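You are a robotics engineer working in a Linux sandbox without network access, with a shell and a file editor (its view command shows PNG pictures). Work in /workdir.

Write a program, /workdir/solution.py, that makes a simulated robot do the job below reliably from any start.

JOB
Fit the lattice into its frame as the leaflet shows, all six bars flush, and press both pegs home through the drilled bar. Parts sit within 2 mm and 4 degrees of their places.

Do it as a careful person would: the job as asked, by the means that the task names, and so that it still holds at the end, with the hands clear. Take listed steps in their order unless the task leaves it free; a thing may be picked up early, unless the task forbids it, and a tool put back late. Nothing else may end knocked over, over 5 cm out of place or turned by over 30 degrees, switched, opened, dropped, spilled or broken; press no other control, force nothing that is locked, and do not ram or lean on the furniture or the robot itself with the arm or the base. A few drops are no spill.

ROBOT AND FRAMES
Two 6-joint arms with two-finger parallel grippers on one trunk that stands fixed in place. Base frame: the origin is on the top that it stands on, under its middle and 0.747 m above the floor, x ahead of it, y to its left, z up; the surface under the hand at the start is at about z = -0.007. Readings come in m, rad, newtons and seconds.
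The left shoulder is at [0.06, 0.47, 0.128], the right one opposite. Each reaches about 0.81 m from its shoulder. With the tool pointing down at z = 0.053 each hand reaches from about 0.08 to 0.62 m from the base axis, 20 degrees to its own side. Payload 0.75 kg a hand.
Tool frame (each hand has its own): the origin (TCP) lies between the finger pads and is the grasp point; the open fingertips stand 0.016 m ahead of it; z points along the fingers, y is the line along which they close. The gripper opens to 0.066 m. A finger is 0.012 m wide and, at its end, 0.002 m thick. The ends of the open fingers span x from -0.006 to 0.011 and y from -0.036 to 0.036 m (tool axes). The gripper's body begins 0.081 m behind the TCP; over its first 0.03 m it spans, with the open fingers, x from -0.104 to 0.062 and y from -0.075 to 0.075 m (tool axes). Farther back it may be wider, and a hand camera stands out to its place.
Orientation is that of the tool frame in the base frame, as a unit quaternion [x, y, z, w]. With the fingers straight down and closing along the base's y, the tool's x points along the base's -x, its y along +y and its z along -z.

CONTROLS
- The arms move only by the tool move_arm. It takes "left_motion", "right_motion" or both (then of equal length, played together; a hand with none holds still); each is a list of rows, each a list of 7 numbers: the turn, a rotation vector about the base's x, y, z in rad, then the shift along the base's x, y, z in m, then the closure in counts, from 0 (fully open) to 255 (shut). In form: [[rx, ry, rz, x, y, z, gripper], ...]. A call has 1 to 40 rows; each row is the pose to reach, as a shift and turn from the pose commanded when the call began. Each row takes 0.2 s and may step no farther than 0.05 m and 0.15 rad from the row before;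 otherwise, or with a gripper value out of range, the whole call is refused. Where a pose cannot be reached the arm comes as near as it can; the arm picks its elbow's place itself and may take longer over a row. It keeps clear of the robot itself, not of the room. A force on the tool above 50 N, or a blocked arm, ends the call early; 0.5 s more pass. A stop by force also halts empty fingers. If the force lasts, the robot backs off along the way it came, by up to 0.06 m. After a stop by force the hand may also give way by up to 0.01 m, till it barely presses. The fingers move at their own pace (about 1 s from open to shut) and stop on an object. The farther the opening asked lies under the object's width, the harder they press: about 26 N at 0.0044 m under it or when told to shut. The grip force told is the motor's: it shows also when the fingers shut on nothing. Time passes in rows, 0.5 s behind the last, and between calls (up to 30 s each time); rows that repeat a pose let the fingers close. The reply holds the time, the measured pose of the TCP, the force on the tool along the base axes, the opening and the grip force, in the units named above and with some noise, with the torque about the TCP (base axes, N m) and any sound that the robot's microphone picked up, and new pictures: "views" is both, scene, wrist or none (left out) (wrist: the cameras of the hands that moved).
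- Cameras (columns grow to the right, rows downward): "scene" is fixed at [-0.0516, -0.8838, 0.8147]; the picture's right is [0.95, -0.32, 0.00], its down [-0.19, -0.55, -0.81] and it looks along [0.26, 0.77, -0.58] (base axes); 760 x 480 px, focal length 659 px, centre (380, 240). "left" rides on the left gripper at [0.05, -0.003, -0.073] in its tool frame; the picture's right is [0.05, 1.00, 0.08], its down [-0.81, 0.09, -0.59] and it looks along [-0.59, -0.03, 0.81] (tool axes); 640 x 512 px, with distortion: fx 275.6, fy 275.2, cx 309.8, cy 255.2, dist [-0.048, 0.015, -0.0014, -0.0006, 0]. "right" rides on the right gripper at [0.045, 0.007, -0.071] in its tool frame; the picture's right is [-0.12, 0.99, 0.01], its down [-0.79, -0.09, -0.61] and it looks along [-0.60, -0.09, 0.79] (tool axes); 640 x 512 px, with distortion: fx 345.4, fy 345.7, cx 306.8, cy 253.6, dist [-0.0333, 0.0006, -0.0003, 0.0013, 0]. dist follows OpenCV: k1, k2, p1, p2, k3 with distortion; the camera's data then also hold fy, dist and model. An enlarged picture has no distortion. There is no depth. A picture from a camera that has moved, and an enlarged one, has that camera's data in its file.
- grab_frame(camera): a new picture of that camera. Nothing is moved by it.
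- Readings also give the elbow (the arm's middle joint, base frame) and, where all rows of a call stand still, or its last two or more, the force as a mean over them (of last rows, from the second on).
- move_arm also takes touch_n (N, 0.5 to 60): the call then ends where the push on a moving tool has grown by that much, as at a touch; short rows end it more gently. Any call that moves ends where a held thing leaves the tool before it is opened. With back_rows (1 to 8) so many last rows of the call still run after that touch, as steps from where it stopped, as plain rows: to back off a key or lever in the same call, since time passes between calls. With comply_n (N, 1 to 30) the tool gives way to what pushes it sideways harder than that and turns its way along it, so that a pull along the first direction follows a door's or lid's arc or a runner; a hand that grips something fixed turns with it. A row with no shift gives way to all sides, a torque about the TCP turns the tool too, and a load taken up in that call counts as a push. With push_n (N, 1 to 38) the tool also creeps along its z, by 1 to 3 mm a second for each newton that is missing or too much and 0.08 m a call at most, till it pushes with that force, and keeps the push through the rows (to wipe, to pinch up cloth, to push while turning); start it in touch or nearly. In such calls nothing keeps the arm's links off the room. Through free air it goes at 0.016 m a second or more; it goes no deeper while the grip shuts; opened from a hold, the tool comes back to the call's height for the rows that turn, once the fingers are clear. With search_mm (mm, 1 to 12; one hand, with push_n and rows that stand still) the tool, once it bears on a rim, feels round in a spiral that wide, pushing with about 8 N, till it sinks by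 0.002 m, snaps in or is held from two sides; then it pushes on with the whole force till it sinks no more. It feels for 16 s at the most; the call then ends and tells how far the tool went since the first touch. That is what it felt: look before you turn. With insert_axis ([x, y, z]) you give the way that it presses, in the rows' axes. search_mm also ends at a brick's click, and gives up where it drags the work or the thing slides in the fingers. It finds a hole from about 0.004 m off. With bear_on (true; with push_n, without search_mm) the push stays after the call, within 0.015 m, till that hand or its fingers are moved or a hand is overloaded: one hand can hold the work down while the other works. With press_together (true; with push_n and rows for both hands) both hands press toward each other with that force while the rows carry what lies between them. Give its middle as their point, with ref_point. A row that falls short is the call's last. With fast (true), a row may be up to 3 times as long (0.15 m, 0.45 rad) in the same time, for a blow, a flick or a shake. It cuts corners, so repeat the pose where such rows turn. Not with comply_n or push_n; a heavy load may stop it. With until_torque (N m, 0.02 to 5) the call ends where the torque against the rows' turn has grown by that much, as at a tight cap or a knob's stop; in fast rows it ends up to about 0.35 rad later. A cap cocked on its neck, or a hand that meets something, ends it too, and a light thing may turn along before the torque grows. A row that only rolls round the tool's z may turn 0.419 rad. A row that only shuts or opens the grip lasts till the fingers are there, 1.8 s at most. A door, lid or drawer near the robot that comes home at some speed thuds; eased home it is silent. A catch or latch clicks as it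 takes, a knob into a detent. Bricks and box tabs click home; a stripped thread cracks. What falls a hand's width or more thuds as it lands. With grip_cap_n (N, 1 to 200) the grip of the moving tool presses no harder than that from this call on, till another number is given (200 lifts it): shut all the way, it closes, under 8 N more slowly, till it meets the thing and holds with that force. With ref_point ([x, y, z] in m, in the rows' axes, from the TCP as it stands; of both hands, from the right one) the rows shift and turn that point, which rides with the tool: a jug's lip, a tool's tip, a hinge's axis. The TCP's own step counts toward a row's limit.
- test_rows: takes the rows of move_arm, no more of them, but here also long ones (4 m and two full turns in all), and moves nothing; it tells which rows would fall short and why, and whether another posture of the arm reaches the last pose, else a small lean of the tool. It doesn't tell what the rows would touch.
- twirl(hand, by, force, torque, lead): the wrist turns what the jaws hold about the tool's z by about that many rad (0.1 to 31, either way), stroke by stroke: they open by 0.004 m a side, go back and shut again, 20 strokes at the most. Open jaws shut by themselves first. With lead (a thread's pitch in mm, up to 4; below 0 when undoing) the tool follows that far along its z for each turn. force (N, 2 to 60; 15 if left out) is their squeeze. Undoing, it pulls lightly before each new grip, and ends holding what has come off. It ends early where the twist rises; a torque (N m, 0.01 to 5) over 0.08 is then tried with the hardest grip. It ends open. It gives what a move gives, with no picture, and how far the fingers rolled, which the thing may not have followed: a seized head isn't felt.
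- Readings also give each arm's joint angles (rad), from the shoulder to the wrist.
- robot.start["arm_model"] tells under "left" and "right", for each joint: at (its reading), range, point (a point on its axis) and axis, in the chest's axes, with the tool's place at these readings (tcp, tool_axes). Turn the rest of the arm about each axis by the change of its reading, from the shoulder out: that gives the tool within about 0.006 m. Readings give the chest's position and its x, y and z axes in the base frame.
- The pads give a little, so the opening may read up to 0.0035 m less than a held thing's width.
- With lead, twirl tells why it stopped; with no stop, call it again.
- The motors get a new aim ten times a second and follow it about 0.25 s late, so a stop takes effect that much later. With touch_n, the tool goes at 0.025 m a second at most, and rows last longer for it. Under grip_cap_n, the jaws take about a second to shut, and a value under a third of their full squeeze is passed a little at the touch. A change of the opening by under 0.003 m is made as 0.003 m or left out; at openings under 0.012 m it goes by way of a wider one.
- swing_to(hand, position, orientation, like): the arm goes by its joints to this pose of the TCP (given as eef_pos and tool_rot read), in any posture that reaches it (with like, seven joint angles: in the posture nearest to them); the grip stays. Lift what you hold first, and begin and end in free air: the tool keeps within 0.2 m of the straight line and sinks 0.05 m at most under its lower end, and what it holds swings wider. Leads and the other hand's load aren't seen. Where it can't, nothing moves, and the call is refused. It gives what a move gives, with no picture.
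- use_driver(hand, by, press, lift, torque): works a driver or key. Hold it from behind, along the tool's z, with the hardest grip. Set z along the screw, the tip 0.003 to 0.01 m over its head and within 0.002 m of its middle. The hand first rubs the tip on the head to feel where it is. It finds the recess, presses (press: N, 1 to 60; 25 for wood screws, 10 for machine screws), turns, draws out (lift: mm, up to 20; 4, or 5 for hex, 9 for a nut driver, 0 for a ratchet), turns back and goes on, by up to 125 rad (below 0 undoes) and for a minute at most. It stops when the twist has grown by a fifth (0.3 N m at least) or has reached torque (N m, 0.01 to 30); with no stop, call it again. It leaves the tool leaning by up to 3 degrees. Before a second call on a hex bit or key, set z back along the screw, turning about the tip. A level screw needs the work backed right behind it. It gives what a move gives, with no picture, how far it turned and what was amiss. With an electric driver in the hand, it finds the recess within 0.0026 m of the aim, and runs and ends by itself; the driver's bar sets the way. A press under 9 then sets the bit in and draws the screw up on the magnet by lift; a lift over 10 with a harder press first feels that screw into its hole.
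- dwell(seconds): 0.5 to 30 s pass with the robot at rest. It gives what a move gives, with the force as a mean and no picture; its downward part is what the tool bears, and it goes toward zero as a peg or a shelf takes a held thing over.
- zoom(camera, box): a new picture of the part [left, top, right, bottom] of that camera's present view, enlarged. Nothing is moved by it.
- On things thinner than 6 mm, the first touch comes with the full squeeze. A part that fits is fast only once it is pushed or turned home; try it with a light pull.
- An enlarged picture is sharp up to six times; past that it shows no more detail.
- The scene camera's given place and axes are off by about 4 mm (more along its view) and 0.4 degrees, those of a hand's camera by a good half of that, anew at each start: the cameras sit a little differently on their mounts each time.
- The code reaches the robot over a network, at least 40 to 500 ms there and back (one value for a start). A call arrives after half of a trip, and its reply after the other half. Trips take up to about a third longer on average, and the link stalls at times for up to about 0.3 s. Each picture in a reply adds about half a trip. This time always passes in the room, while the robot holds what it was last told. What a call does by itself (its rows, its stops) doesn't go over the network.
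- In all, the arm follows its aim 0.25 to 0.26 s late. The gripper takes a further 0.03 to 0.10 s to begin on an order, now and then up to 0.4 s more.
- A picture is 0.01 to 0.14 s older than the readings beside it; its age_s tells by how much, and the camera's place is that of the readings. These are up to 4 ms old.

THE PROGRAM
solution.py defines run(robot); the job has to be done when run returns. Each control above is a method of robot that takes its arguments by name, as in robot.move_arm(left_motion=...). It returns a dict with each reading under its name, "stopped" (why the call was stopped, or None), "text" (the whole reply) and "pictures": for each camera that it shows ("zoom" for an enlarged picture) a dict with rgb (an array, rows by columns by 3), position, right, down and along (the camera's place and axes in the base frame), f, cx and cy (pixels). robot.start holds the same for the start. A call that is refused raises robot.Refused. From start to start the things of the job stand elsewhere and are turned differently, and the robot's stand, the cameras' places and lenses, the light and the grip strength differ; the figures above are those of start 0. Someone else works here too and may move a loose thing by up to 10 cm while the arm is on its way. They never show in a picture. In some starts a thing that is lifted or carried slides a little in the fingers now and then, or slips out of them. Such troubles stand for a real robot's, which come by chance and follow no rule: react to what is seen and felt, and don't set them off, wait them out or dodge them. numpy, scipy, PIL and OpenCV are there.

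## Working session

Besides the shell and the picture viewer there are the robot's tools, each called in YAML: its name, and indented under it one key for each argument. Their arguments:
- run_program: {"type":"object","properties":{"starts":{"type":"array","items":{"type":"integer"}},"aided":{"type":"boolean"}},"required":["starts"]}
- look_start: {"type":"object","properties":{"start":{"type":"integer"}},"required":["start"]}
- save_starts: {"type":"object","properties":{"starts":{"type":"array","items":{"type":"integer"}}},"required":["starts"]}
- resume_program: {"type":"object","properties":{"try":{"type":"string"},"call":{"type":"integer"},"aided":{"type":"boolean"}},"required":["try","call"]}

Start 0 reads:
clock: 0.0
left_eef_pos: [0.3222, 0.4026, 0.2416]
left_tool_rot: [0.001, 1.0, 0.002, -0.009]
left_ft_force: [0.4, 0.2, -0.2]
left_torque: [0.01, -0.04, 0.03]
left_opening: 0.066
left_gripper_force: 0.1
left_joint angles: [0.251, -0.278, 0.0, 1.82, 0.0, 1.62, 0.25]
left_elbow: [0.036, 0.4759, 0.4328]
right_eef_pos: [0.2856, 0.0158, 0.2038]
right_tool_rot: [-0.005, 1.0, -0.009, -0.004]
right_ft_force: [0.3, -1.3, 0.5]
right_torque: [0.08, -0.05, 0.01]
right_opening: 0.066
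right_gripper_force: 0.2
right_joint angles: [1.136, 0.885, 0.0, 0.23, 0.002, 2.046, 1.124]
right_elbow: [0.174, -0.2249, 0.272]
chest position: [0.0001, 0.0001, 0.128]
chest axes: [[1.0, 0.0, 0.0], [0.0, 1.0, 0.0], [0.0, 0.0, 1.0]]
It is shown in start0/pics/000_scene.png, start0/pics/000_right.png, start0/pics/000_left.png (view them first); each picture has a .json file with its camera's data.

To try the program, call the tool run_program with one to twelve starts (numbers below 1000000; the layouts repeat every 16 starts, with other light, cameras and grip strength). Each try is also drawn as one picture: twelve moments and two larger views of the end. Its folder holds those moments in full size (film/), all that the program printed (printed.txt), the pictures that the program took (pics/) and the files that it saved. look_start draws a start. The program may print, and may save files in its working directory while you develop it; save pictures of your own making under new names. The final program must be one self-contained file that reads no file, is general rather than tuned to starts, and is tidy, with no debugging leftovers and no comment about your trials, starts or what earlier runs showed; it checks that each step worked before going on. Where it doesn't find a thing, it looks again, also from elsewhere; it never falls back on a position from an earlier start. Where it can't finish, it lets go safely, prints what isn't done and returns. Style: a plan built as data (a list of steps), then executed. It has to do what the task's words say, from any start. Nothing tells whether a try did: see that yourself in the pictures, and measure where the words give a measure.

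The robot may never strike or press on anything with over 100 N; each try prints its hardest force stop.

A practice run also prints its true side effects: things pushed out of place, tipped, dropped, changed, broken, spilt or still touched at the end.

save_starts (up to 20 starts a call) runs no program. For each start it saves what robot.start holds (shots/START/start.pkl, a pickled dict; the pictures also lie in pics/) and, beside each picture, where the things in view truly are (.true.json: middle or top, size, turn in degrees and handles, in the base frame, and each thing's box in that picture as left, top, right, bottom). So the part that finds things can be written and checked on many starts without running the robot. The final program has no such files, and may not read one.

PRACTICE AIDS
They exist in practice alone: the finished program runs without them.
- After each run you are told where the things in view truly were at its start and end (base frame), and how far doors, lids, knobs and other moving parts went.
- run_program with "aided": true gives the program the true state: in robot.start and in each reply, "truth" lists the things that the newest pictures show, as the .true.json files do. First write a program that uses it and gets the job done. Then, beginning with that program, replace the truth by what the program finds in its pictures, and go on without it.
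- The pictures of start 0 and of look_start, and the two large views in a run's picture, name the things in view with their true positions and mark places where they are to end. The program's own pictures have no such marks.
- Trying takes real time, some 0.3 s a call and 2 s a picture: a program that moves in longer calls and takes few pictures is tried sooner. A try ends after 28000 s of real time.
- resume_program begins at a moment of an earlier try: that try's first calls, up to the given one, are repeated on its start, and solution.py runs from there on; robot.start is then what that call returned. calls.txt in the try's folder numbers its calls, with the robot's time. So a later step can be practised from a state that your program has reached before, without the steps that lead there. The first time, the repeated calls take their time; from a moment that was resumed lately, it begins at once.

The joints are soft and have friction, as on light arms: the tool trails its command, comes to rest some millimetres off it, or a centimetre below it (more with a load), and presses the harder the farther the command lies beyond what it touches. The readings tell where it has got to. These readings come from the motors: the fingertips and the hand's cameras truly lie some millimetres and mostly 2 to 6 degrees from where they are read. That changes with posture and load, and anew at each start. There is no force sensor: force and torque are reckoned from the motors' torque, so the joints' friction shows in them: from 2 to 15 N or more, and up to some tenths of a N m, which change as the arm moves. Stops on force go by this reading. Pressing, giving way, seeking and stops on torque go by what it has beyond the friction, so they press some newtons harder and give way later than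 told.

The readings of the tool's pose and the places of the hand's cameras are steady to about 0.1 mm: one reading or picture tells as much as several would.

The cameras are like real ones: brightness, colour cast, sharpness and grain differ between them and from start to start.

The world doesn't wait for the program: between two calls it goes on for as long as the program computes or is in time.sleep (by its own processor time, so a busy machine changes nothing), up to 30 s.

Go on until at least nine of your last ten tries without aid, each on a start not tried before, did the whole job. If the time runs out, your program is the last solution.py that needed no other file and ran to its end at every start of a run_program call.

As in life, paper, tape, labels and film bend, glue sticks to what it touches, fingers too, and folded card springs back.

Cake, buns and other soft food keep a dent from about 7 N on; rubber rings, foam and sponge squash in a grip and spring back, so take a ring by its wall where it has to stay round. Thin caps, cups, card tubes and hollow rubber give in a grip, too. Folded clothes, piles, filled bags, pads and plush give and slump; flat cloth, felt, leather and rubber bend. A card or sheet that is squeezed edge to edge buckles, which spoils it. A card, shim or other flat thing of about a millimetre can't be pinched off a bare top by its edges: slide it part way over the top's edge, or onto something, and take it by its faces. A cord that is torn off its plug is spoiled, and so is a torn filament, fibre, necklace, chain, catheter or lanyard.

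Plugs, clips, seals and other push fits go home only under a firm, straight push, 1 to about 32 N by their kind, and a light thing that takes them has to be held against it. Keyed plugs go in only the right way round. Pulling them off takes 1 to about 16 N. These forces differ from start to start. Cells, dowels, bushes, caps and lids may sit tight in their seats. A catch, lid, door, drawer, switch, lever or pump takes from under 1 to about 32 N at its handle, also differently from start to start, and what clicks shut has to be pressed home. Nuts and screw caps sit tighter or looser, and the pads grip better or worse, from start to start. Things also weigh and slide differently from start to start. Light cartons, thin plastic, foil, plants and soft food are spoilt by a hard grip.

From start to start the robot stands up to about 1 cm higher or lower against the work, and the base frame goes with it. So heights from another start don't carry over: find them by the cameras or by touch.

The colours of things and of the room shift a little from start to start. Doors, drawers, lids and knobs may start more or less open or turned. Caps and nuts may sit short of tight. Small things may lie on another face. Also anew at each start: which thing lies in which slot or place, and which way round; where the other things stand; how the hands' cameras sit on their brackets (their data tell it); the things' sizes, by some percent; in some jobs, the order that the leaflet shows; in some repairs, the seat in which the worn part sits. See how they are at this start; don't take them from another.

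```bash
cd /workdir; ls -laR . | head -50; cat start0/pics/*.json; nproc; python3 -c "import numpy, scipy, cv2, PIL; print(numpy.__version__, scipy.__version__, cv2.__version__, PIL.__version__)"
```

```text
.:
total 16
drwxr-xr-x  4 agent agent 4096 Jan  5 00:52 .
drwxr-xr-x 22 root  root  4096 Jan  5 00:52 ..
drwxr-xr-x  2 agent agent 4096 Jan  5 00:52 pics
drwxr-xr-x  3 agent agent 4096 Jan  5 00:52 start0

./pics:
total 8
drwxr-xr-x 2 agent agent 4096 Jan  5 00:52 .
drwxr-xr-x 4 agent agent 4096 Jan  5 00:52 ..

./start0:
total 12
drwxr-xr-x 3 agent agent 4096 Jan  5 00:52 .
drwxr-xr-x 4 agent agent 4096 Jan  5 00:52 ..
drwxr-xr-x 2 agent agent 4096 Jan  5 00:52 pics

./start0/pics:
total 1400
drwxr-xr-x 2 agent agent   4096 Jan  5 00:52 .
drwxr-xr-x 3 agent agent   4096 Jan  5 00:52 ..
-rw-r--r-- 1 agent agent    278 Jan  1  1970 000_left.json
-rw-r--r-- 1 agent agent 390080 Jan  1  1970 000_left.png
-rw-r--r-- 1 agent agent    279 Jan  1  1970 000_right.json
-rw-r--r-- 1 agent agent 464447 Jan  1  1970 000_right.png
-rw-r--r-- 1 agent agent    199 Jan  1  1970 000_scene.json
-rw-r--r-- 1 agent agent 552214 Jan  1  1970 000_scene.png
{"position": [0.2732, 0.3988, 0.3168], "right": [-0.0551, 0.9958, -0.0733], "down": [0.8172, 0.0872, 0.5697], "along": [0.5737, -0.0285, -0.8185], "f": 275.6, "cx": 309.8, "cy": 255.2, "fy": 275.2, "dist": [-0.048, 0.015, -0.0014, -0.0006, 0], "model": "radial", "age_s": 0.112}{"position": [0.2421, 0.0228, 0.2752], "right": [0.1129, 0.9931, -0.0322], "down": [0.7957, -0.0711, 0.6015], "along": [0.5949, -0.0935, -0.7982], "f": 345.4, "cx": 306.8, "cy": 253.6, "fy": 345.7, "dist": [-0.0333, 0.0006, -0.0003, 0.0013, 0], "model": "radial", "age_s": 0.104}{"position": [-0.0516, -0.8838, 0.8147], "right": [0.9473, -0.3204, 0.0], "down": [-0.1858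, -0.5493, -0.8147], "along": [0.261, 0.7718, -0.5798], "f": 659.4, "cx": 380.0, "cy": 240.0, "age_s": 0.115}2
2.3.5 1.16.1 4.12.0 12.3.0
```

View /workdir/start0/pics/000_scene.png

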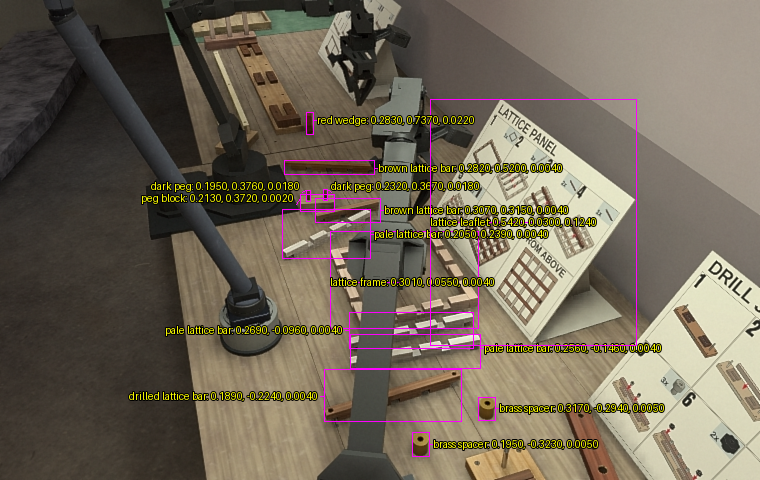

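View /workdir/start0/pics/000_right.png

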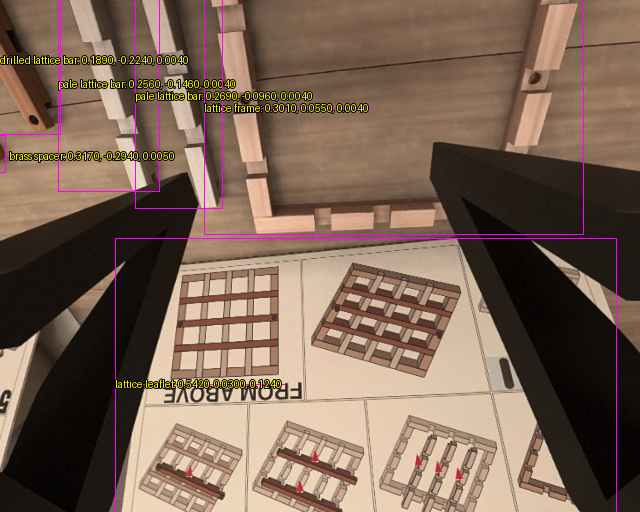

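View /workdir/start0/pics/000_left.png

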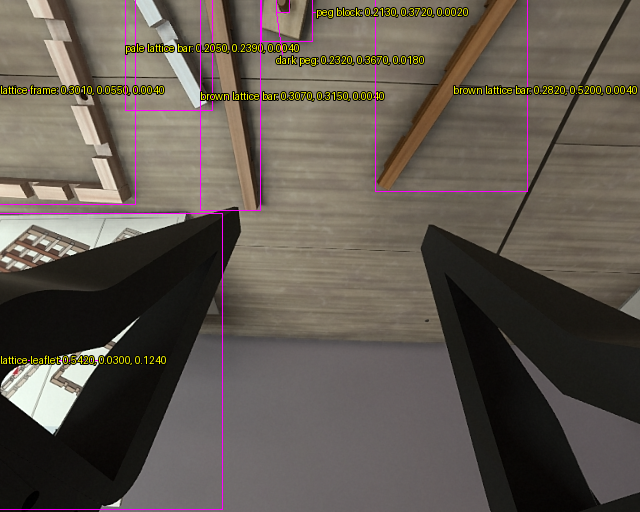

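save_starts:
  starts: [0,1,2,3,4,5,6,7,8,9,10,11,12,13,14,15]

```text
shots/0: start.pkl, pics/000_scene.true.json, pics/000_right.true.json, pics/000_left.true.json
shots/1: start.pkl, pics/000_scene.true.json, pics/000_right.true.json, pics/000_left.true.json
shots/2: start.pkl, pics/000_scene.true.json, pics/000_right.true.json, pics/000_left.true.json
shots/3: start.pkl, pics/000_scene.true.json, pics/000_right.true.json, pics/000_left.true.json
shots/4: start.pkl, pics/000_scene.true.json, pics/000_right.true.json, pics/000_left.true.json
shots/5: start.pkl, pics/000_scene.true.json, pics/000_right.true.json, pics/000_left.true.json
shots/6: start.pkl, pics/000_scene.true.json, pics/000_right.true.json, pics/000_left.true.json
shots/7: start.pkl, pics/000_scene.true.json, pics/000_right.true.json, pics/000_left.true.json
shots/8: start.pkl, pics/000_scene.true.json, pics/000_right.true.json, pics/000_left.true.json
shots/9: start.pkl, pics/000_scene.true.json, pics/000_right.true.json, pics/000_left.true.json
shots/10: start.pkl, pics/000_scene.true.json, pics/000_right.true.json, pics/000_left.true.json
shots/11: start.pkl, pics/000_scene.true.json, pics/000_right.true.json, pics/000_left.true.json
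shots/12: start.pkl, pics/000_scene.true.json, pics/000_right.true.json, pics/000_left.true.json
shots/13: start.pkl, pics/000_scene.true.json, pics/000_right.true.json, pics/000_left.true.json
shots/14: start.pkl, pics/000_scene.true.json, pics/000_right.true.json, pics/000_left.true.json
shots/15: start.pkl, pics/000_scene.true.json, pics/000_right.true.json, pics/000_left.true.json
```

```bash
cd /workdir; ls shots/0 shots/0/pics; cat shots/0/pics/000_scene.true.json; echo; python3 -c "
import pickle
s=pickle.load(open('shots/0/start.pkl','rb'))
for k,v in s.items():
    if k=='pictures':
        for c,p in v.items(): print(c,{a:(b if a!='rgb' else b.shape) for a,b in p.items()})
    else: print(k,repr(v))
"
```

```text
shots/0:
pics
start.pkl

shots/0/pics:
000_left.json
000_left.png
000_left.true.json
000_right.json
000_right.png
000_right.true.json
000_scene.json
000_scene.png
000_scene.true.json
{"time_s": 0.0, "things": [{"name": "lattice frame", "centre": [0.301, 0.055, 0.004], "size": [0.226, 0.226, 0.022], "yaw": -91.0, "tilt": 0, "foot_top_z": [-0.007, 0.015], "box": [330, 231, 478, 328]}, {"name": "pale lattice bar", "centre": [0.205, 0.239, 0.004], "size": [0.226, 0.014, 0.022], "yaw": 23.0, "tilt": 0, "foot_top_z": [-0.007, 0.015], "box": [282, 209, 370, 258]}, {"name": "pale lattice bar", "centre": [0.256, -0.146, 0.004], "size": [0.226, 0.014, 0.022], "yaw": 175.0, "tilt": 0, "foot_top_z": [-0.007, 0.015], "box": [350, 334, 480, 368]}, {"name": "pale lattice bar", "centre": [0.269, -0.096, 0.004], "size": [0.226, 0.014, 0.022], "yaw": -1.0, "tilt": 0, "foot_top_z": [-0.007, 0.015], "box": [349, 312, 473, 348]}, {"name": "brown lattice bar", "centre": [0.307, 0.315, 0.004], "size": [0.226, 0.014, 0.022], "yaw": 4.0, "tilt": 0, "foot_top_z": [-0.007, 0.015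], "box": [315, 198, 380, 222]}, {"name": "drilled lattice bar", "centre": [0.189, -0.224, 0.004], "size": [0.226, 0.014, 0.022], "yaw": 2.0, "tilt": 0, "foot_top_z": [-0.007, 0.015], "box": [324, 369, 461, 421]}, {"name": "brown lattice bar", "centre": [0.282, 0.52, 0.004], "size": [0.226, 0.014, 0.022], "yaw": -24.0, "tilt": 0, "foot_top_z": [-0.007, 0.015], "box": [284, 160, 374, 174]}, {"name": "dark peg", "centre": [0.195, 0.376, 0.018], "size": [0.008, 0.008, 0.033], "yaw": 122.0, "tilt": 0, "foot_top_z": [0.002, 0.035], "box": [306, 190, 310, 201]}, {"name": "dark peg", "centre": [0.232, 0.367, 0.018], "size": [0.008, 0.008, 0.033], "yaw": -95.0, "tilt": 0, "foot_top_z": [0.002, 0.035], "box": [323, 189, 327, 200]}, {"name": "peg block", "centre": [0.213, 0.372, 0.002], "size": [0.077, 0.035, 0.019], "yaw": -14.0, "tilt": 0, "foot_top_z": [-0.007, 0.012], "box": [300, 194, 334, 211]}, {"name": "lattice leaflet", "centre": [0.542, 0.03, 0.124], "size": [0.418, 0.192, 0.264], "yaw": -87.0, "tilt": 0, "foot_top_z": [-0.007, 0.256], "box": [430, 99, 636, 345]}, {"name": "brass spacer", "centre": [0.317, -0.294, 0.005], "size": [0.024, 0.024, 0.025], "yaw": -135.0, "tilt": 0, "foot_top_z": [-0.007, 0.017], "box": [478, 397, 495, 420]}, {"name": "brass spacer", "centre": [0.195, -0.323, 0.005], "size": [0.024, 0.024, 0.025], "yaw": -114.0, "tilt": 0, "foot_top_z": [-0.007, 0.017], "box": [412, 432, 429, 456]}, {"name": "red wedge", "centre": [0.283, 0.737, 0.022], "size": [0.02, 0.013, 0.058], "yaw": -111.0, "tilt": 0, "foot_top_z": [-0.007, 0.051], "box": [306, 112, 313, 134]}]}
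stopped None
text 'clock: 0.0\nleft_eef_pos: [0.3222, 0.4026, 0.2416]\nleft_tool_rot: [0.001, 1.0, 0.002, -0.009]\nleft_ft_force: [0.4, 0.2, -0.2]\nleft_torque: [0.01, -0.04, 0.03]\nleft_opening: 0.066\nleft_gripper_force: 0.1\nleft_joint angles: [0.251, -0.278, 0.0, 1.82, 0.0, 1.62, 0.25]\nleft_elbow: [0.036, 0.4759, 0.4328]\nright_eef_pos: [0.2856, 0.0158, 0.2038]\nright_tool_rot: [-0.005, 1.0, -0.009, -0.004]\nright_ft_force: [0.3, -1.3, 0.5]\nright_torque: [0.08, -0.05, 0.01]\nright_opening: 0.066\nright_gripper_force: 0.2\nright_joint angles: [1.136, 0.885, 0.0, 0.23, 0.002, 2.046, 1.124]\nright_elbow: [0.174, -0.2249, 0.272]\nchest position: [0.0001, 0.0001, 0.128]\nchest axes: [[1.0, 0.0, 0.0], [0.0, 1.0, 0.0], [0.0, 0.0, 1.0]]'
clock 0.0
left_eef_pos [0.3222, 0.4026, 0.2416]
left_tool_rot [0.001, 1.0, 0.002, -0.009]
left_ft_force [0.4, 0.2, -0.2]
left_torque [0.01, -0.04, 0.03]
left_opening 0.066
left_gripper_force 0.1
left_joint angles [0.251, -0.278, 0.0, 1.82, 0.0, 1.62, 0.25]
left_elbow [0.036, 0.4759, 0.4328]
right_eef_pos [0.2856, 0.0158, 0.2038]
right_tool_rot [-0.005, 1.0, -0.009, -0.004]
right_ft_force [0.3, -1.3, 0.5]
right_torque [0.08, -0.05, 0.01]
right_opening 0.066
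right_gripper_force 0.2
right_joint angles [1.136, 0.885, 0.0, 0.23, 0.002, 2.046, 1.124]
right_elbow [0.174, -0.2249, 0.272]
chest position [0.0001, 0.0001, 0.128]
chest axes [[1.0, 0.0, 0.0], [0.0, 1.0, 0.0], [0.0, 0.0, 1.0]]
scene {'position': array([-0.0516, -0.8838,  0.8147]), 'right': array([ 0.9473, -0.3204,  0.    ]), 'down': array([-0.1858, -0.5493, -0.8147]), 'along': array([ 0.261 ,  0.7718, -0.5798]), 'f': 659.4, 'cx': 380.0, 'cy': 240.0, 'age_s': 0.115, 'rgb': (480, 760, 3)}
right {'position': array([0.2421, 0.0228, 0.2752]), 'right': array([ 0.1129,  0.9931, -0.0322]), 'down': array([ 0.7957, -0.0711,  0.6015]), 'along': array([ 0.5949, -0.0935, -0.7982]), 'f': 345.4, 'cx': 306.8, 'cy': 253.6, 'fy': 345.7, 'dist': array([-0.0333,  0.0006, -0.0003,  0.0013,  0.    ]), 'model': 'radial', 'age_s': 0.104, 'rgb': (512, 640, 3)}
left {'position': array([0.2732, 0.3988, 0.3168]), 'right': array([-0.0551,  0.9958, -0.0733]), 'down': array([0.8172, 0.0872, 0.5697]), 'along': array([ 0.5737, -0.0285, -0.8185]), 'f': 275.6, 'cx': 309.8, 'cy': 255.2, 'fy': 275.2, 'dist': array([-0.048 ,  0.015 , -0.0014, -0.0006,  0.    ]), 'model': 'radial', 'age_s': 0.112, 'rgb': (512, 640, 3)}
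arm_model {'left': {'at': [0.2522, -0.27786, 0.0, 1.82055, -0.0007, 1.62001, 0.25011], 'range': [[-3.05433, 3.05433], [-1.81514, 1.22173], [0.0, 0.0], [0.03491, 3.10669], [-3.05433, 3.05433], [-1.8326, 2.19911], [-3.05433, 3.05433]], 'point': [[0.06, 0.47, -0.048], [0.06, 0.47, 0.0], [0.06, 0.47, 0.0], [0.0358, 0.4762, 0.3049], [0.2294, 0.4264, 0.3105], [0.3262, 0.4014, 0.3133], [0.3241, 0.402, 0.2086]], 'axis': [[0.0, 0.0, -1.0], [0.2495, 0.9684, 0.0], [0.0, 0.0, 0.0], [0.2495, 0.9684, 0.0], [-0.968, 0.2494, -0.028], [0.2494, 0.9684, 0.0006], [0.0204, -0.0059, 0.9998]], 'slides': [False, False, False, False, False, False, False], 'tcp': [0.3222, 0.4026, 0.1136], 'tool_axes': [[-0.9998, 0.0011, 0.0196], [0.0012, 1.0, 0.0059], [-0.0196, 0.0059, -0.9998]]}, 'right': {'at': [1.13534, 0.88575, 0.0, 0.23056, 0.00175, 2.04535, 1.12434], 'range': [[-3.05433, 3.05433], [-1.81514, 1.22173], [0.0, 0.0], [0.03491, 3.10669], [-3.05433, 3.05433], [-1.8326, 2.19911], [-3.05433, 3.05433]], 'point': [[0.06, -0.47, -0.048], [0.06, -0.47, 0.0], [0.06, -0.47, 0.0], [0.1739, -0.2252, 0.1437], [0.2497, -0.0623, 0.2316], [0.2876, 0.0192, 0.2755], [0.2865, 0.0174, 0.1708]], 'axis': [[0.0, 0.0, 1.0], [-0.9067, 0.4218, 0.0], [0.0, 0.0, 0.0], [-0.9067, 0.4218, 0.0], [0.3789, 0.8146, 0.4391], [-0.907, 0.4211, 0.0016], [-0.0098, -0.0174, -0.9998]], 'slides': [False, False, False, False, False, False, False], 'tcp': [0.2857, 0.0157, 0.0758], 'tool_axes': [[-0.9999, -0.011, 0.0092], [-0.0112, 0.9998, -0.0173], [-0.009, -0.0174, -0.9998]]}}
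```

```bash
cd /workdir; python3 -c "
import json,pickle
for i in range(16):
    T={}
    s=pickle.load(open(f'shots/{i}/start.pkl','rb'))
    print('---',i,s['left_eef_pos'],s['right_eef_pos'],s['pictures']['scene']['position'],s['pictures']['scene']['along'],[s['pictures'][c]['f'] for c in ['scene','left','right']], s['arm_model']['left']['point'][0],s['arm_model']['right']['point'][0])
    for c in ['scene','left','right']:
        for t in json.load(open(f'shots/{i}/pics/000_{c}.true.json'))['things']:
            T[(t['name'],tuple(t['centre']))]=t
    for t in T.values(): print('  ',t['name'],t['centre'],t['size'],t['yaw'],t['tilt'],t['foot_top_z'], {k:v for k,v in t.items() if k not in ['name','centre','size','yaw','tilt','foot_top_z','box']} or '')
"
```

```text
--- 0 [0.3222, 0.4026, 0.2416] [0.2856, 0.0158, 0.2038] [-0.0516 -0.8838  0.8147] [ 0.261   0.7718 -0.5798] [659.4, 275.6, 345.4] [0.06, 0.47, -0.048] [0.06, -0.47, -0.048]
   lattice frame [0.301, 0.055, 0.004] [0.226, 0.226, 0.022] -91.0 0 [-0.007, 0.015] 
   pale lattice bar [0.205, 0.239, 0.004] [0.226, 0.014, 0.022] 23.0 0 [-0.007, 0.015] 
   pale lattice bar [0.256, -0.146, 0.004] [0.226, 0.014, 0.022] 175.0 0 [-0.007, 0.015] 
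   pale lattice bar [0.269, -0.096, 0.004] [0.226, 0.014, 0.022] -1.0 0 [-0.007, 0.015] 
   brown lattice bar [0.307, 0.315, 0.004] [0.226, 0.014, 0.022] 4.0 0 [-0.007, 0.015] 
   drilled lattice bar [0.189, -0.224, 0.004] [0.226, 0.014, 0.022] 2.0 0 [-0.007, 0.015] 
   brown lattice bar [0.282, 0.52, 0.004] [0.226, 0.014, 0.022] -24.0 0 [-0.007, 0.015] 
   dark peg [0.195, 0.376, 0.018] [0.008, 0.008, 0.033] 122.0 0 [0.002, 0.035] 
   dark peg [0.232, 0.367, 0.018] [0.008, 0.008, 0.033] -95.0 0 [0.002, 0.035] 
   peg block [0.213, 0.372, 0.002] [0.077, 0.035, 0.019] -14.0 0 [-0.007, 0.012] 
   lattice leaflet [0.542, 0.03, 0.124] [0.418, 0.192, 0.264] -87.0 0 [-0.007, 0.256] 
   brass spacer [0.317, -0.294, 0.005] [0.024, 0.024, 0.025] -135.0 0 [-0.007, 0.017] 
   brass spacer [0.195, -0.323, 0.005] [0.024, 0.024, 0.025] -114.0 0 [-0.007, 0.017] 
   red wedge [0.283, 0.737, 0.022] [0.02, 0.013, 0.058] -111.0 0 [-0.007, 0.051] 
--- 1 [0.3151, 0.1596, 0.2409] [0.3382, -0.0911, 0.2034] [-0.4453  1.1244  1.2338] [ 0.4333 -0.626  -0.6484] [659.4, 306.5, 279.4] [0.06, 0.47, -0.048] [0.06, -0.47, -0.048]
   lattice frame [0.248, 0.004, 0.002] [0.244, 0.244, 0.024] -95.0 0 [-0.01, 0.014] 
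   pale lattice bar [0.29, 0.164, 0.002] [0.244, 0.016, 0.024] 1.0 0 [-0.01, 0.014] 
   pale lattice bar [0.284, 0.236, 0.002] [0.244, 0.016, 0.024] 10.0 0 [-0.01, 0.014] 
   pale lattice bar [0.214, -0.246, 0.002] [0.244, 0.016, 0.024] -171.0 0 [-0.01, 0.014] 
   brown lattice bar [0.234, -0.19, 0.002] [0.244, 0.016, 0.024] 7.0 0 [-0.01, 0.014] 
   drilled lattice bar [0.441, 0.405, 0.002] [0.244, 0.016, 0.024] -171.0 0 [-0.01, 0.014] 
   brown lattice bar [0.288, -0.322, 0.002] [0.244, 0.016, 0.024] -11.0 0 [-0.01, 0.014] 
   dark peg [0.384, 0.331, 0.018] [0.008, 0.008, 0.035] 115.0 0 [0.0, 0.036] 
   dark peg [0.424, 0.34, 0.018] [0.008, 0.008, 0.035] -25.0 0 [0.0, 0.036] 
   lattice leaflet [0.571, -0.005, 0.128] [0.435, 0.199, 0.275] -91.0 0 [-0.01, 0.265] 
   peg block [0.404, 0.336, 0.0] [0.083, 0.037, 0.021] 13.0 0 [-0.01, 0.011] 
   brass spacer [0.356, -0.392, 0.002] [0.023, 0.023, 0.024] -143.0 0 [-0.01, 0.014] 
   brass spacer [0.239, -0.385, 0.002] [0.023, 0.023, 0.024] -35.0 0 [-0.01, 0.014] 
--- 2 [0.3575, 0.4409, 0.2624] [0.2869, 0.0025, 0.2074] [-0.6012  0.6678  0.9934] [ 0.5969 -0.4575 -0.6591] [659.4, 289.6, 275.7] [0.06, 0.47, -0.048] [0.06, -0.47, -0.048]
   lattice frame [0.251, 0.013, 0.008] [0.239, 0.239, 0.023] -72.0 0 [-0.004, 0.02] 
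   pale lattice bar [0.22, 0.18, 0.008] [0.239, 0.015, 0.023] 18.0 0 [-0.004, 0.02] 
   pale lattice bar [0.412, -0.248, 0.008] [0.239, 0.015, 0.023] -175.0 0 [-0.004, 0.02] 
   pale lattice bar [0.31, -0.179, 0.008] [0.239, 0.015, 0.023] 9.0 0 [-0.004, 0.02] 
   brown lattice bar [0.203, 0.233, 0.008] [0.239, 0.015, 0.023] 22.0 0 [-0.004, 0.02] 
   drilled lattice bar [0.301, -0.131, 0.008] [0.239, 0.015, 0.023] 14.0 0 [-0.004, 0.02] 
   brown lattice bar [0.065, 0.272, 0.008] [0.239, 0.015, 0.023] -176.0 0 [-0.004, 0.02] 
   dark peg [0.206, 0.359, 0.024] [0.008, 0.008, 0.034] -152.0 0 [0.006, 0.041] 
   dark peg [0.246, 0.363, 0.024] [0.008, 0.008, 0.034] -109.0 0 [0.006, 0.041] 
   lattice leaflet [0.552, 0.051, 0.136] [0.443, 0.203, 0.28] -77.0 0 [-0.004, 0.276] 
   peg block [0.226, 0.361, 0.006] [0.081, 0.036, 0.02] 6.0 0 [-0.004, 0.016] 
   brass spacer [0.297, -0.304, 0.007] [0.021, 0.021, 0.022] -90.0 0 [-0.004, 0.018] 
   red wedge [0.116, 0.617, 0.023] [0.02, 0.014, 0.054] -73.0 0 [-0.004, 0.05] 
   brass spacer [0.389, -0.32, 0.007] [0.021, 0.021, 0.022] -124.0 0 [-0.004, 0.018] 
--- 3 [0.3249, 0.1382, 0.208] [0.3701, -0.1903, 0.2078] [-0.9687  1.4948  0.966 ] [ 0.5935 -0.6968 -0.4028] [659.4, 304.8, 290.3] [0.06, 0.47, -0.048] [0.06, -0.47, -0.048]
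   lattice frame [0.317, -0.006, 0.007] [0.249, 0.249, 0.024] -77.0 0 [-0.005, 0.019] 
   pale lattice bar [0.28, -0.187, 0.007] [0.249, 0.016, 0.024] -166.0 0 [-0.005, 0.019] 
   pale lattice bar [0.418, -0.249, 0.007] [0.249, 0.016, 0.024] 13.0 0 [-0.005, 0.019] 
   pale lattice bar [0.298, 0.222, 0.007] [0.249, 0.016, 0.024] -164.0 0 [-0.005, 0.019] 
   brown lattice bar [0.291, 0.157, 0.007] [0.249, 0.016, 0.024] -162.0 0 [-0.005, 0.019] 
   drilled lattice bar [0.154, 0.241, 0.007] [0.249, 0.016, 0.024] -174.0 0 [-0.005, 0.019] 
   brown lattice bar [0.46, -0.197, 0.007] [0.249, 0.016, 0.024] 10.0 0 [-0.005, 0.019] 
   dark peg [0.298, 0.322, 0.023] [0.008, 0.008, 0.036] 45.0 0 [0.005, 0.041] 
   dark peg [0.337, 0.338, 0.023] [0.008, 0.008, 0.036] 135.0 0 [0.005, 0.041] 
   brass spacer [0.379, -0.327, 0.006] [0.021, 0.021, 0.022] -83.0 0 [-0.005, 0.016] 
   brass spacer [0.445, -0.322, 0.006] [0.021, 0.021, 0.022] -108.0 0 [-0.005, 0.016] 
   peg block [0.317, 0.33, 0.005] [0.084, 0.038, 0.021] 22.0 0 [-0.005, 0.016] 
   lattice leaflet [0.585, 0.108, 0.133] [0.438, 0.201, 0.277] -79.0 0 [-0.005, 0.271] 
--- 4 [0.2973, 0.1936, 0.2762] [0.331, -0.1182, 0.2053] [-0.5465  0.5717  0.9457] [ 0.6379 -0.4079 -0.6532] [659.4, 346.8, 305.8] [0.06, 0.47, -0.048] [0.06, -0.47, -0.048]
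   lattice frame [0.21, 0.007, 0.003] [0.231, 0.231, 0.023] 98.0 0 [-0.008, 0.014] 
   pale lattice bar [0.281, -0.143, 0.003] [0.231, 0.015, 0.023] -172.0 0 [-0.008, 0.014] 
   pale lattice bar [0.339, -0.278, 0.003] [0.231, 0.015, 0.023] -155.0 0 [-0.008, 0.014] 
   pale lattice bar [0.195, 0.191, 0.003] [0.231, 0.015, 0.023] 7.0 0 [-0.008, 0.014] 
   brown lattice bar [0.342, 0.328, 0.003] [0.231, 0.015, 0.023] -170.0 0 [-0.008, 0.014] 
   drilled lattice bar [0.234, 0.231, 0.003] [0.231, 0.015, 0.023] -170.0 0 [-0.008, 0.014] 
   brown lattice bar [0.311, -0.204, 0.003] [0.231, 0.015, 0.023] 16.0 0 [-0.008, 0.014] 
   dark peg [0.1, 0.305, 0.018] [0.008, 0.008, 0.033] -60.0 0 [0.002, 0.035] 
   dark peg [0.139, 0.307, 0.018] [0.008, 0.008, 0.033] -72.0 0 [0.002, 0.035] 
   lattice leaflet [0.495, 0.089, 0.122] [0.411, 0.189, 0.26] -80.0 0 [-0.008, 0.252] 
   brass spacer [0.373, -0.333, 0.003] [0.021, 0.021, 0.022] -86.0 0 [-0.008, 0.014] 
   peg block [0.12, 0.306, 0.002] [0.078, 0.035, 0.02] 2.0 0 [-0.008, 0.012] 
   brass spacer [0.26, -0.388, 0.003] [0.021, 0.021, 0.022] -108.0 0 [-0.008, 0.014] 
--- 5 [0.2986, 0.1894, 0.2475] [0.3502, -0.0252, 0.2102] [-0.1773 -0.8898  0.9127] [ 0.3544  0.671  -0.6512] [659.4, 288.0, 342.5] [0.06, 0.47, -0.048] [0.06, -0.47, -0.048]
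   lattice frame [0.325, -0.03, 0.009] [0.235, 0.235, 0.023] -16.0 0 [-0.002, 0.021] 
   pale lattice bar [0.319, -0.359, 0.009] [0.235, 0.015, 0.023] 177.0 0 [-0.002, 0.021] 
   pale lattice bar [0.33, 0.357, 0.009] [0.235, 0.015, 0.023] -164.0 0 [-0.002, 0.021] 
   pale lattice bar [0.331, 0.179, 0.009] [0.235, 0.015, 0.023] -6.0 0 [-0.002, 0.021] 
   brown lattice bar [0.338, -0.237, 0.009] [0.235, 0.015, 0.023] -13.0 0 [-0.002, 0.021] 
   drilled lattice bar [0.273, -0.286, 0.009] [0.235, 0.015, 0.023] 1.0 0 [-0.002, 0.021] 
   brown lattice bar [0.359, 0.137, 0.009] [0.235, 0.015, 0.023] -5.0 0 [-0.002, 0.021] 
   dark peg [0.277, 0.271, 0.025] [0.008, 0.008, 0.034] 60.0 0 [0.008, 0.042] 
   dark peg [0.316, 0.277, 0.025] [0.008, 0.008, 0.034] -94.0 0 [0.008, 0.042] 
   peg block [0.297, 0.274, 0.008] [0.079, 0.036, 0.02] 10.0 0 [-0.002, 0.018] 
   lattice leaflet [0.607, -0.022, 0.121] [0.391, 0.179, 0.247] -97.0 0 [-0.002, 0.245] 
--- 6 [0.3172, 0.3449, 0.2809] [0.394, -0.4693, 0.2015] [-0.0219 -0.6552  0.8492] [ 0.3237  0.6617 -0.6763] [555.9, 275.9, 320.1] [0.06, 0.47, -0.048] [0.06, -0.47, -0.048]
   lattice frame [0.234, 0.168, 0.003] [0.219, 0.219, 0.021] -176.0 0 [-0.008, 0.014] 
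   pale lattice bar [0.319, 0.313, 0.003] [0.219, 0.014, 0.021] 4.0 0 [-0.008, 0.014] 
   pale lattice bar [0.257, 0.59, 0.003] [0.219, 0.014, 0.021] 20.0 0 [-0.008, 0.014] 
   pale lattice bar [0.277, -0.05, 0.003] [0.219, 0.014, 0.021] 176.0 0 [-0.008, 0.014] 
   brown lattice bar [0.321, -0.124, 0.003] [0.219, 0.014, 0.021] 8.0 0 [-0.008, 0.014] 
   drilled lattice bar [0.287, -0.183, 0.003] [0.219, 0.014, 0.021] -180.0 0 [-0.008, 0.014] 
   brown lattice bar [0.349, 0.379, 0.003] [0.219, 0.014, 0.021] 4.0 0 [-0.008, 0.014] 
   dark peg [0.298, 0.467, 0.018] [0.007, 0.007, 0.032] 22.0 0 [0.002, 0.033] 
   dark peg [0.335, 0.47, 0.018] [0.007, 0.007, 0.032] 69.0 0 [0.002, 0.033] 
   guide bar [0.48, -0.445, 0.001] [0.316, 0.035, 0.016] -88.0 0 [-0.008, 0.009] 
   short rail blank [0.264, -0.393, 0.003] [0.206, 0.015, 0.022] -90.0 0 [-0.008, 0.014] 
   bush block [0.408, -0.663, 0.003] [0.124, 0.034, 0.021] 7.0 0 [-0.008, 0.013] 
   brass spacer [0.345, -0.267, 0.004] [0.023, 0.023, 0.024] -131.0 0 [-0.008, 0.016] 
   drill jig leaflet [0.659, -0.402, 0.128] [0.43, 0.197, 0.272] -82.0 0 [-0.008, 0.264] 
   brass spacer [0.41, -0.245, 0.004] [0.023, 0.023, 0.024] -46.0 0 [-0.008, 0.016] 
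   peg block [0.317, 0.469, 0.002] [0.074, 0.033, 0.019] 4.0 0 [-0.008, 0.011] 
--- 7 [0.3083, 0.2839, 0.3015] [0.3944, -0.4695, 0.202] [-0.1222 -0.5734  0.8092] [ 0.4649  0.5389 -0.7024] [659.4, 349.6, 318.3] [0.06, 0.47, -0.048] [0.06, -0.47, -0.048]
   lattice frame [0.317, 0.042, 0.007] [0.248, 0.248, 0.024] -82.0 0 [-0.005, 0.019] 
   pale lattice bar [0.356, 0.414, 0.007] [0.248, 0.016, 0.024] 22.0 0 [-0.005, 0.019] 
   pale lattice bar [0.301, 0.257, 0.007] [0.248, 0.016, 0.024] 6.0 0 [-0.005, 0.019] 
   pale lattice bar [0.295, -0.219, 0.007] [0.248, 0.016, 0.024] -176.0 0 [-0.005, 0.019] 
   brown lattice bar [0.32, -0.118, 0.007] [0.248, 0.016, 0.024] 5.0 0 [-0.005, 0.019] 
   drilled lattice bar [0.346, -0.176, 0.007] [0.248, 0.016, 0.024] -3.0 0 [-0.005, 0.019] 
   brown lattice bar [0.297, 0.219, 0.007] [0.248, 0.016, 0.024] -177.0 0 [-0.005, 0.019] 
   dark peg [0.145, 0.344, 0.024] [0.008, 0.008, 0.036] -48.0 0 [0.006, 0.041] 
   dark peg [0.187, 0.341, 0.024] [0.008, 0.008, 0.036] 171.0 0 [0.006, 0.041] 
   guide bar [0.507, -0.47, 0.003] [0.296, 0.033, 0.016] -86.0 0 [-0.005, 0.011] 
   brass spacer [0.375, -0.306, 0.006] [0.021, 0.021, 0.022] -113.0 0 [-0.005, 0.017] 
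   short rail blank [0.262, -0.575, 0.006] [0.191, 0.014, 0.021] -51.0 0 [-0.005, 0.016] 
   drill jig leaflet [0.668, -0.511, 0.132] [0.434, 0.199, 0.274] -83.0 0 [-0.005, 0.269] 
   peg block [0.166, 0.343, 0.006] [0.084, 0.038, 0.021] -4.0 0 [-0.005, 0.016] 
   bush block [0.412, -0.768, 0.005] [0.122, 0.034, 0.021] 7.0 0 [-0.005, 0.016] 
--- 8 [0.3483, 0.0543, 0.2098] [0.3681, -0.2978, 0.2613] [-0.5229 -1.111   1.2889] [ 0.4508  0.5866 -0.6728] [659.4, 265.1, 320.5] [0.06, 0.47, -0.048] [0.06, -0.47, -0.048]
   lattice frame [0.299, -0.107, 0.009] [0.241, 0.241, 0.024] -107.0 0 [-0.002, 0.021] 
   pale lattice bar [0.331, 0.063, 0.009] [0.241, 0.015, 0.024] -3.0 0 [-0.002, 0.021] 
   pale lattice bar [0.255, 0.251, 0.009] [0.241, 0.015, 0.024] 149.0 0 [-0.002, 0.021] 
   pale lattice bar [0.354, -0.444, 0.009] [0.241, 0.015, 0.024] 163.0 0 [-0.002, 0.021] 
   brown lattice bar [0.302, -0.303, 0.009] [0.241, 0.015, 0.024] 167.0 0 [-0.002, 0.021] 
   drilled lattice bar [0.407, 0.112, 0.009] [0.241, 0.015, 0.024] 175.0 0 [-0.002, 0.021] 
   brown lattice bar [0.249, -0.333, 0.009] [0.241, 0.015, 0.024] -9.0 0 [-0.002, 0.021] 
   lattice leaflet [0.584, -0.208, 0.128] [0.413, 0.189, 0.261] -97.0 0 [-0.002, 0.258] 
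   peg block [0.474, 0.223, 0.008] [0.082, 0.037, 0.02] -12.0 0 [-0.002, 0.018] 
   brass spacer [0.277, -0.512, 0.009] [0.023, 0.023, 0.024] -142.0 0 [-0.002, 0.021] 
   brass spacer [0.223, -0.5, 0.009] [0.023, 0.023, 0.024] -84.0 0 [-0.002, 0.021] 
--- 9 [0.3282, 0.1293, 0.2061] [0.2617, -0.1183, 0.207] [-0.2942  0.6192  0.6405] [ 0.5895 -0.5748 -0.5675] [659.4, 298.0, 302.5] [0.06, 0.47, -0.048] [0.06, -0.47, -0.048]
   lattice frame [0.301, 0.058, 0.005] [0.23, 0.23, 0.022] -76.0 0 [-0.006, 0.016] 
   pale lattice bar [0.281, 0.204, 0.005] [0.23, 0.015, 0.022] 10.0 0 [-0.006, 0.016] 
   pale lattice bar [0.372, -0.266, 0.005] [0.23, 0.015, 0.022] -166.0 0 [-0.006, 0.016] 
   pale lattice bar [0.246, 0.307, 0.005] [0.23, 0.015, 0.022] 7.0 0 [-0.006, 0.016] 
   brown lattice bar [0.257, -0.132, 0.005] [0.23, 0.015, 0.022] 22.0 0 [-0.006, 0.016] 
   drilled lattice bar [0.326, 0.27, 0.005] [0.23, 0.015, 0.022] -163.0 0 [-0.006, 0.016] 
   brown lattice bar [0.319, -0.189, 0.005] [0.23, 0.015, 0.022] -162.0 0 [-0.006, 0.016] 
   dark peg [0.336, 0.433, 0.02] [0.008, 0.008, 0.033] 35.0 0 [0.003, 0.036] 
   dark peg [0.371, 0.45, 0.02] [0.008, 0.008, 0.033] 148.0 0 [0.003, 0.036] 
   lattice leaflet [0.554, 0.067, 0.124] [0.412, 0.189, 0.26] -74.0 0 [-0.006, 0.254] 
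   brass spacer [0.3, -0.386, 0.005] [0.021, 0.021, 0.022] -48.0 0 [-0.006, 0.016] 
   brass spacer [0.434, -0.349, 0.005] [0.021, 0.021, 0.022] -40.0 0 [-0.006, 0.016] 
   peg block [0.353, 0.442, 0.003] [0.078, 0.035, 0.019] 26.0 0 [-0.006, 0.013] 
--- 10 [0.2738, 0.2253, 0.3255] [0.3498, -0.0356, 0.2077] [-0.1496 -0.7465  1.0315] [ 0.355   0.5826 -0.7311] [659.4, 317.6, 299.7] [0.06, 0.47, -0.048] [0.06, -0.47, -0.048]
   lattice frame [0.318, -0.022, 0.007] [0.253, 0.253, 0.025] -82.0 0 [-0.005, 0.02] 
   pale lattice bar [0.372, 0.428, 0.007] [0.253, 0.016, 0.025] 171.0 0 [-0.005, 0.02] 
   pale lattice bar [0.36, 0.265, 0.007] [0.253, 0.016, 0.025] -170.0 0 [-0.005, 0.02] 
   pale lattice bar [0.321, -0.312, 0.007] [0.253, 0.016, 0.025] -178.0 0 [-0.005, 0.02] 
   brown lattice bar [0.372, 0.197, 0.007] [0.253, 0.016, 0.025] 28.0 0 [-0.005, 0.02] 
   drilled lattice bar [0.385, -0.202, 0.007] [0.253, 0.016, 0.025] 171.0 0 [-0.005, 0.02] 
   brown lattice bar [0.294, -0.26, 0.007] [0.253, 0.016, 0.025] 3.0 0 [-0.005, 0.02] 
   dark peg [0.4, 0.327, 0.024] [0.008, 0.008, 0.036] 161.0 0 [0.006, 0.042] 
   dark peg [0.443, 0.328, 0.024] [0.008, 0.008, 0.036] 141.0 0 [0.006, 0.042] 
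   lattice leaflet [0.616, 0.002, 0.121] [0.4, 0.183, 0.252] -87.0 0 [-0.005, 0.247] 
   peg block [0.422, 0.327, 0.006] [0.086, 0.039, 0.021] 1.0 0 [-0.005, 0.016] 
   brass spacer [0.372, -0.367, 0.006] [0.021, 0.021, 0.022] -94.0 0 [-0.005, 0.017] 
   brass spacer [0.437, -0.367, 0.006] [0.021, 0.021, 0.022] -76.0 0 [-0.005, 0.017] 
--- 11 [0.2982, 0.1912, 0.2679] [0.343, -0.0748, 0.2062] [-1.0763  1.1571  1.5019] [ 0.5847 -0.5048 -0.635 ] [659.4, 293.0, 264.4] [0.06, 0.47, -0.048] [0.06, -0.47, -0.048]
   lattice frame [0.255, 0.029, 0.007] [0.242, 0.242, 0.024] -74.0 0 [-0.005, 0.018] 
   pale lattice bar [0.26, 0.197, 0.007] [0.242, 0.015, 0.024] 13.0 0 [-0.005, 0.018] 
   pale lattice bar [0.388, -0.239, 0.007] [0.242, 0.015, 0.024] -177.0 0 [-0.005, 0.018] 
   pale lattice bar [0.278, -0.211, 0.007] [0.242, 0.015, 0.024] -172.0 0 [-0.005, 0.018] 
   brown lattice bar [0.205, -0.149, 0.007] [0.242, 0.015, 0.024] 12.0 0 [-0.005, 0.018] 
   drilled lattice bar [0.194, 0.253, 0.007] [0.242, 0.015, 0.024] -169.0 0 [-0.005, 0.018] 
   brown lattice bar [0.288, 0.35, 0.007] [0.242, 0.015, 0.024] -163.0 0 [-0.005, 0.018] 
   lattice leaflet [0.558, 0.076, 0.135] [0.445, 0.204, 0.281] -85.0 0 [-0.005, 0.276] 
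   brass spacer [0.403, -0.292, 0.006] [0.021, 0.021, 0.022] -114.0 0 [-0.005, 0.016] 
   peg block [0.093, 0.304, 0.005] [0.082, 0.037, 0.02] -13.0 0 [-0.005, 0.015] 
--- 12 [0.3143, 0.1629, 0.2508] [0.3337, -0.107, 0.2048] [-0.592   0.6079  0.8946] [ 0.6595 -0.4308 -0.6161] [659.4, 305.7, 280.3] [0.06, 0.47, -0.048] [0.06, -0.47, -0.048]
   lattice frame [0.251, 0.0, 0.004] [0.24, 0.24, 0.023] 93.0 0 [-0.008, 0.015] 
   pale lattice bar [0.507, -0.277, 0.004] [0.24, 0.015, 0.023] -164.0 0 [-0.008, 0.015] 
   pale lattice bar [0.33, -0.194, 0.004] [0.24, 0.015, 0.023] 7.0 0 [-0.008, 0.015] 
   pale lattice bar [0.177, 0.267, 0.004] [0.24, 0.015, 0.023] 7.0 0 [-0.008, 0.015] 
   brown lattice bar [0.278, 0.153, 0.004] [0.24, 0.015, 0.023] 178.0 0 [-0.008, 0.015] 
   drilled lattice bar [0.261, 0.228, 0.004] [0.24, 0.015, 0.023] -164.0 0 [-0.008, 0.015] 
   brown lattice bar [0.354, -0.235, 0.004] [0.24, 0.015, 0.023] 13.0 0 [-0.008, 0.015] 
   dark peg [0.235, 0.354, 0.019] [0.008, 0.008, 0.035] -133.0 0 [0.002, 0.037] 
   dark peg [0.273, 0.341, 0.019] [0.008, 0.008, 0.035] 44.0 0 [0.002, 0.037] 
   lattice leaflet [0.559, 0.052, 0.135] [0.453, 0.208, 0.286] -81.0 0 [-0.008, 0.278] 
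   peg block [0.254, 0.348, 0.002] [0.081, 0.037, 0.02] -19.0 0 [-0.008, 0.012] 
   brass spacer [0.388, -0.416, 0.003] [0.021, 0.021, 0.022] -89.0 0 [-0.008, 0.014] 
--- 13 [0.3472, 0.0544, 0.2017] [0.2762, -0.2219, 0.3166] [-0.4576  1.1288  0.9606] [ 0.46   -0.7226 -0.516 ] [659.4, 305.1, 309.6] [0.06, 0.47, -0.048] [0.06, -0.47, -0.048]
   lattice frame [0.344, -0.08, 0.003] [0.238, 0.238, 0.023] -98.0 0 [-0.009, 0.014] 
   pale lattice bar [0.353, 0.131, 0.003] [0.238, 0.015, 0.023] 178.0 0 [-0.009, 0.014] 
   pale lattice bar [0.378, -0.255, 0.003] [0.238, 0.015, 0.023] 178.0 0 [-0.009, 0.014] 
   pale lattice bar [0.372, 0.167, 0.003] [0.238, 0.015, 0.023] -2.0 0 [-0.009, 0.014] 
   brown lattice bar [0.342, 0.079, 0.003] [0.238, 0.015, 0.023] -5.0 0 [-0.009, 0.014] 
   drilled lattice bar [0.28, -0.391, 0.003] [0.238, 0.015, 0.023] 167.0 0 [-0.009, 0.014] 
   brown lattice bar [0.227, -0.31, 0.003] [0.238, 0.015, 0.023] 3.0 0 [-0.009, 0.014] 
   dark peg [0.302, 0.256, 0.018] [0.008, 0.008, 0.034] 55.0 0 [0.001, 0.036] 
   dark peg [0.336, 0.233, 0.018] [0.008, 0.008, 0.034] 121.0 0 [0.001, 0.036] 
   peg block [0.319, 0.245, 0.001] [0.081, 0.036, 0.02] -33.0 0 [-0.009, 0.011] 
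   lattice leaflet [0.633, -0.138, 0.132] [0.446, 0.205, 0.282] -96.0 0 [-0.009, 0.273] 
   brass spacer [0.279, -0.438, 0.002] [0.021, 0.021, 0.022] -56.0 0 [-0.009, 0.013] 
   brass spacer [0.363, -0.459, 0.002] [0.021, 0.021, 0.022] -145.0 0 [-0.009, 0.013] 
--- 14 [0.301, 0.2913, 0.3043] [0.3938, -0.4692, 0.2014] [-0.2124  0.3028  0.9073] [ 0.4634 -0.3485 -0.8147] [593.9, 302.0, 324.4] [0.06, 0.47, -0.048] [0.06, -0.47, -0.048]
   lattice frame [0.205, 0.001, 0.007] [0.247, 0.247, 0.024] 6.0 0 [-0.005, 0.019] 
   pale lattice bar [0.309, 0.179, 0.007] [0.247, 0.016, 0.024] 1.0 0 [-0.005, 0.019] 
   pale lattice bar [0.328, 0.239, 0.007] [0.247, 0.016, 0.024] 11.0 0 [-0.005, 0.019] 
   pale lattice bar [0.291, -0.293, 0.007] [0.247, 0.016, 0.024] -162.0 0 [-0.005, 0.019] 
   brown lattice bar [0.282, 0.305, 0.007] [0.247, 0.016, 0.024] 12.0 0 [-0.005, 0.019] 
   drilled lattice bar [0.341, -0.153, 0.007] [0.247, 0.016, 0.024] 7.0 0 [-0.005, 0.019] 
   brown lattice bar [0.204, -0.218, 0.007] [0.247, 0.016, 0.024] 14.0 0 [-0.005, 0.019] 
   dark peg [0.268, 0.381, 0.023] [0.008, 0.008, 0.036] 40.0 0 [0.005, 0.041] 
   dark peg [0.31, 0.378, 0.023] [0.008, 0.008, 0.036] 102.0 0 [0.005, 0.041] 
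   guide bar [0.49, -0.556, 0.002] [0.296, 0.032, 0.015] -95.0 0 [-0.005, 0.01] 
   brass spacer [0.336, -0.345, 0.007] [0.023, 0.023, 0.024] -74.0 0 [-0.005, 0.019] 
   short rail blank [0.293, -0.585, 0.006] [0.206, 0.015, 0.022] -90.0 0 [-0.005, 0.017] 
   brass spacer [0.274, -0.348, 0.007] [0.023, 0.023, 0.024] -93.0 0 [-0.005, 0.019] 
   drill jig leaflet [0.648, -0.542, 0.127] [0.418, 0.192, 0.264] -84.0 0 [-0.005, 0.259] 
   peg block [0.289, 0.38, 0.005] [0.084, 0.038, 0.021] -4.0 0 [-0.005, 0.016] 
   bush block [0.388, -0.793, 0.006] [0.128, 0.036, 0.022] 6.0 0 [-0.005, 0.016] 
--- 15 [0.3792, 0.1737, 0.2054] [0.3322, -0.114, 0.2053] [-0.1352 -0.58    0.6944] [ 0.4215  0.6289 -0.6533] [659.4, 320.7, 325.2] [0.06, 0.47, -0.048] [0.06, -0.47, -0.048]
   lattice frame [0.221, 0.021, 0.003] [0.248, 0.248, 0.024] 95.0 0 [-0.009, 0.015] 
   pale lattice bar [0.275, 0.185, 0.003] [0.248, 0.016, 0.024] 1.0 0 [-0.009, 0.015] 
   pale lattice bar [0.229, 0.23, 0.003] [0.248, 0.016, 0.024] 11.0 0 [-0.009, 0.015] 
   pale lattice bar [0.435, 0.408, 0.003] [0.248, 0.016, 0.024] 171.0 0 [-0.009, 0.015] 
   brown lattice bar [0.337, -0.298, 0.003] [0.248, 0.016, 0.024] -6.0 0 [-0.009, 0.015] 
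   drilled lattice bar [0.311, -0.151, 0.003] [0.248, 0.016, 0.024] 172.0 0 [-0.009, 0.015] 
   brown lattice bar [0.303, -0.23, 0.003] [0.248, 0.016, 0.024] 9.0 0 [-0.009, 0.015] 
   dark peg [0.352, 0.307, 0.02] [0.008, 0.008, 0.036] -40.0 0 [0.002, 0.037] 
   dark peg [0.384, 0.334, 0.02] [0.008, 0.008, 0.036] 57.0 0 [0.002, 0.037] 
   peg block [0.368, 0.321, 0.002] [0.084, 0.038, 0.021] 40.0 0 [-0.009, 0.012] 
   lattice leaflet [0.557, 0.042, 0.117] [0.397, 0.182, 0.251] -85.0 0 [-0.009, 0.242] 
   brass spacer [0.304, -0.373, 0.004] [0.023, 0.023, 0.025] -48.0 0 [-0.009, 0.016] 
   brass spacer [0.251, -0.39, 0.004] [0.023, 0.023, 0.025] -113.0 0 [-0.009, 0.016] 
```

```bash
cd /workdir; mkdir -p v; python3 -c "
from PIL import Image
for k in range(4):
    M=Image.new('RGB',(1520,960))
    for j in range(4):
        M.paste(Image.open(f'shots/{4*k+j}/pics/000_scene.png'),(760*(j%2),480*(j//2)))
    M.save(f'v/scene{k}.png')
"
```

```text
(no output)
```

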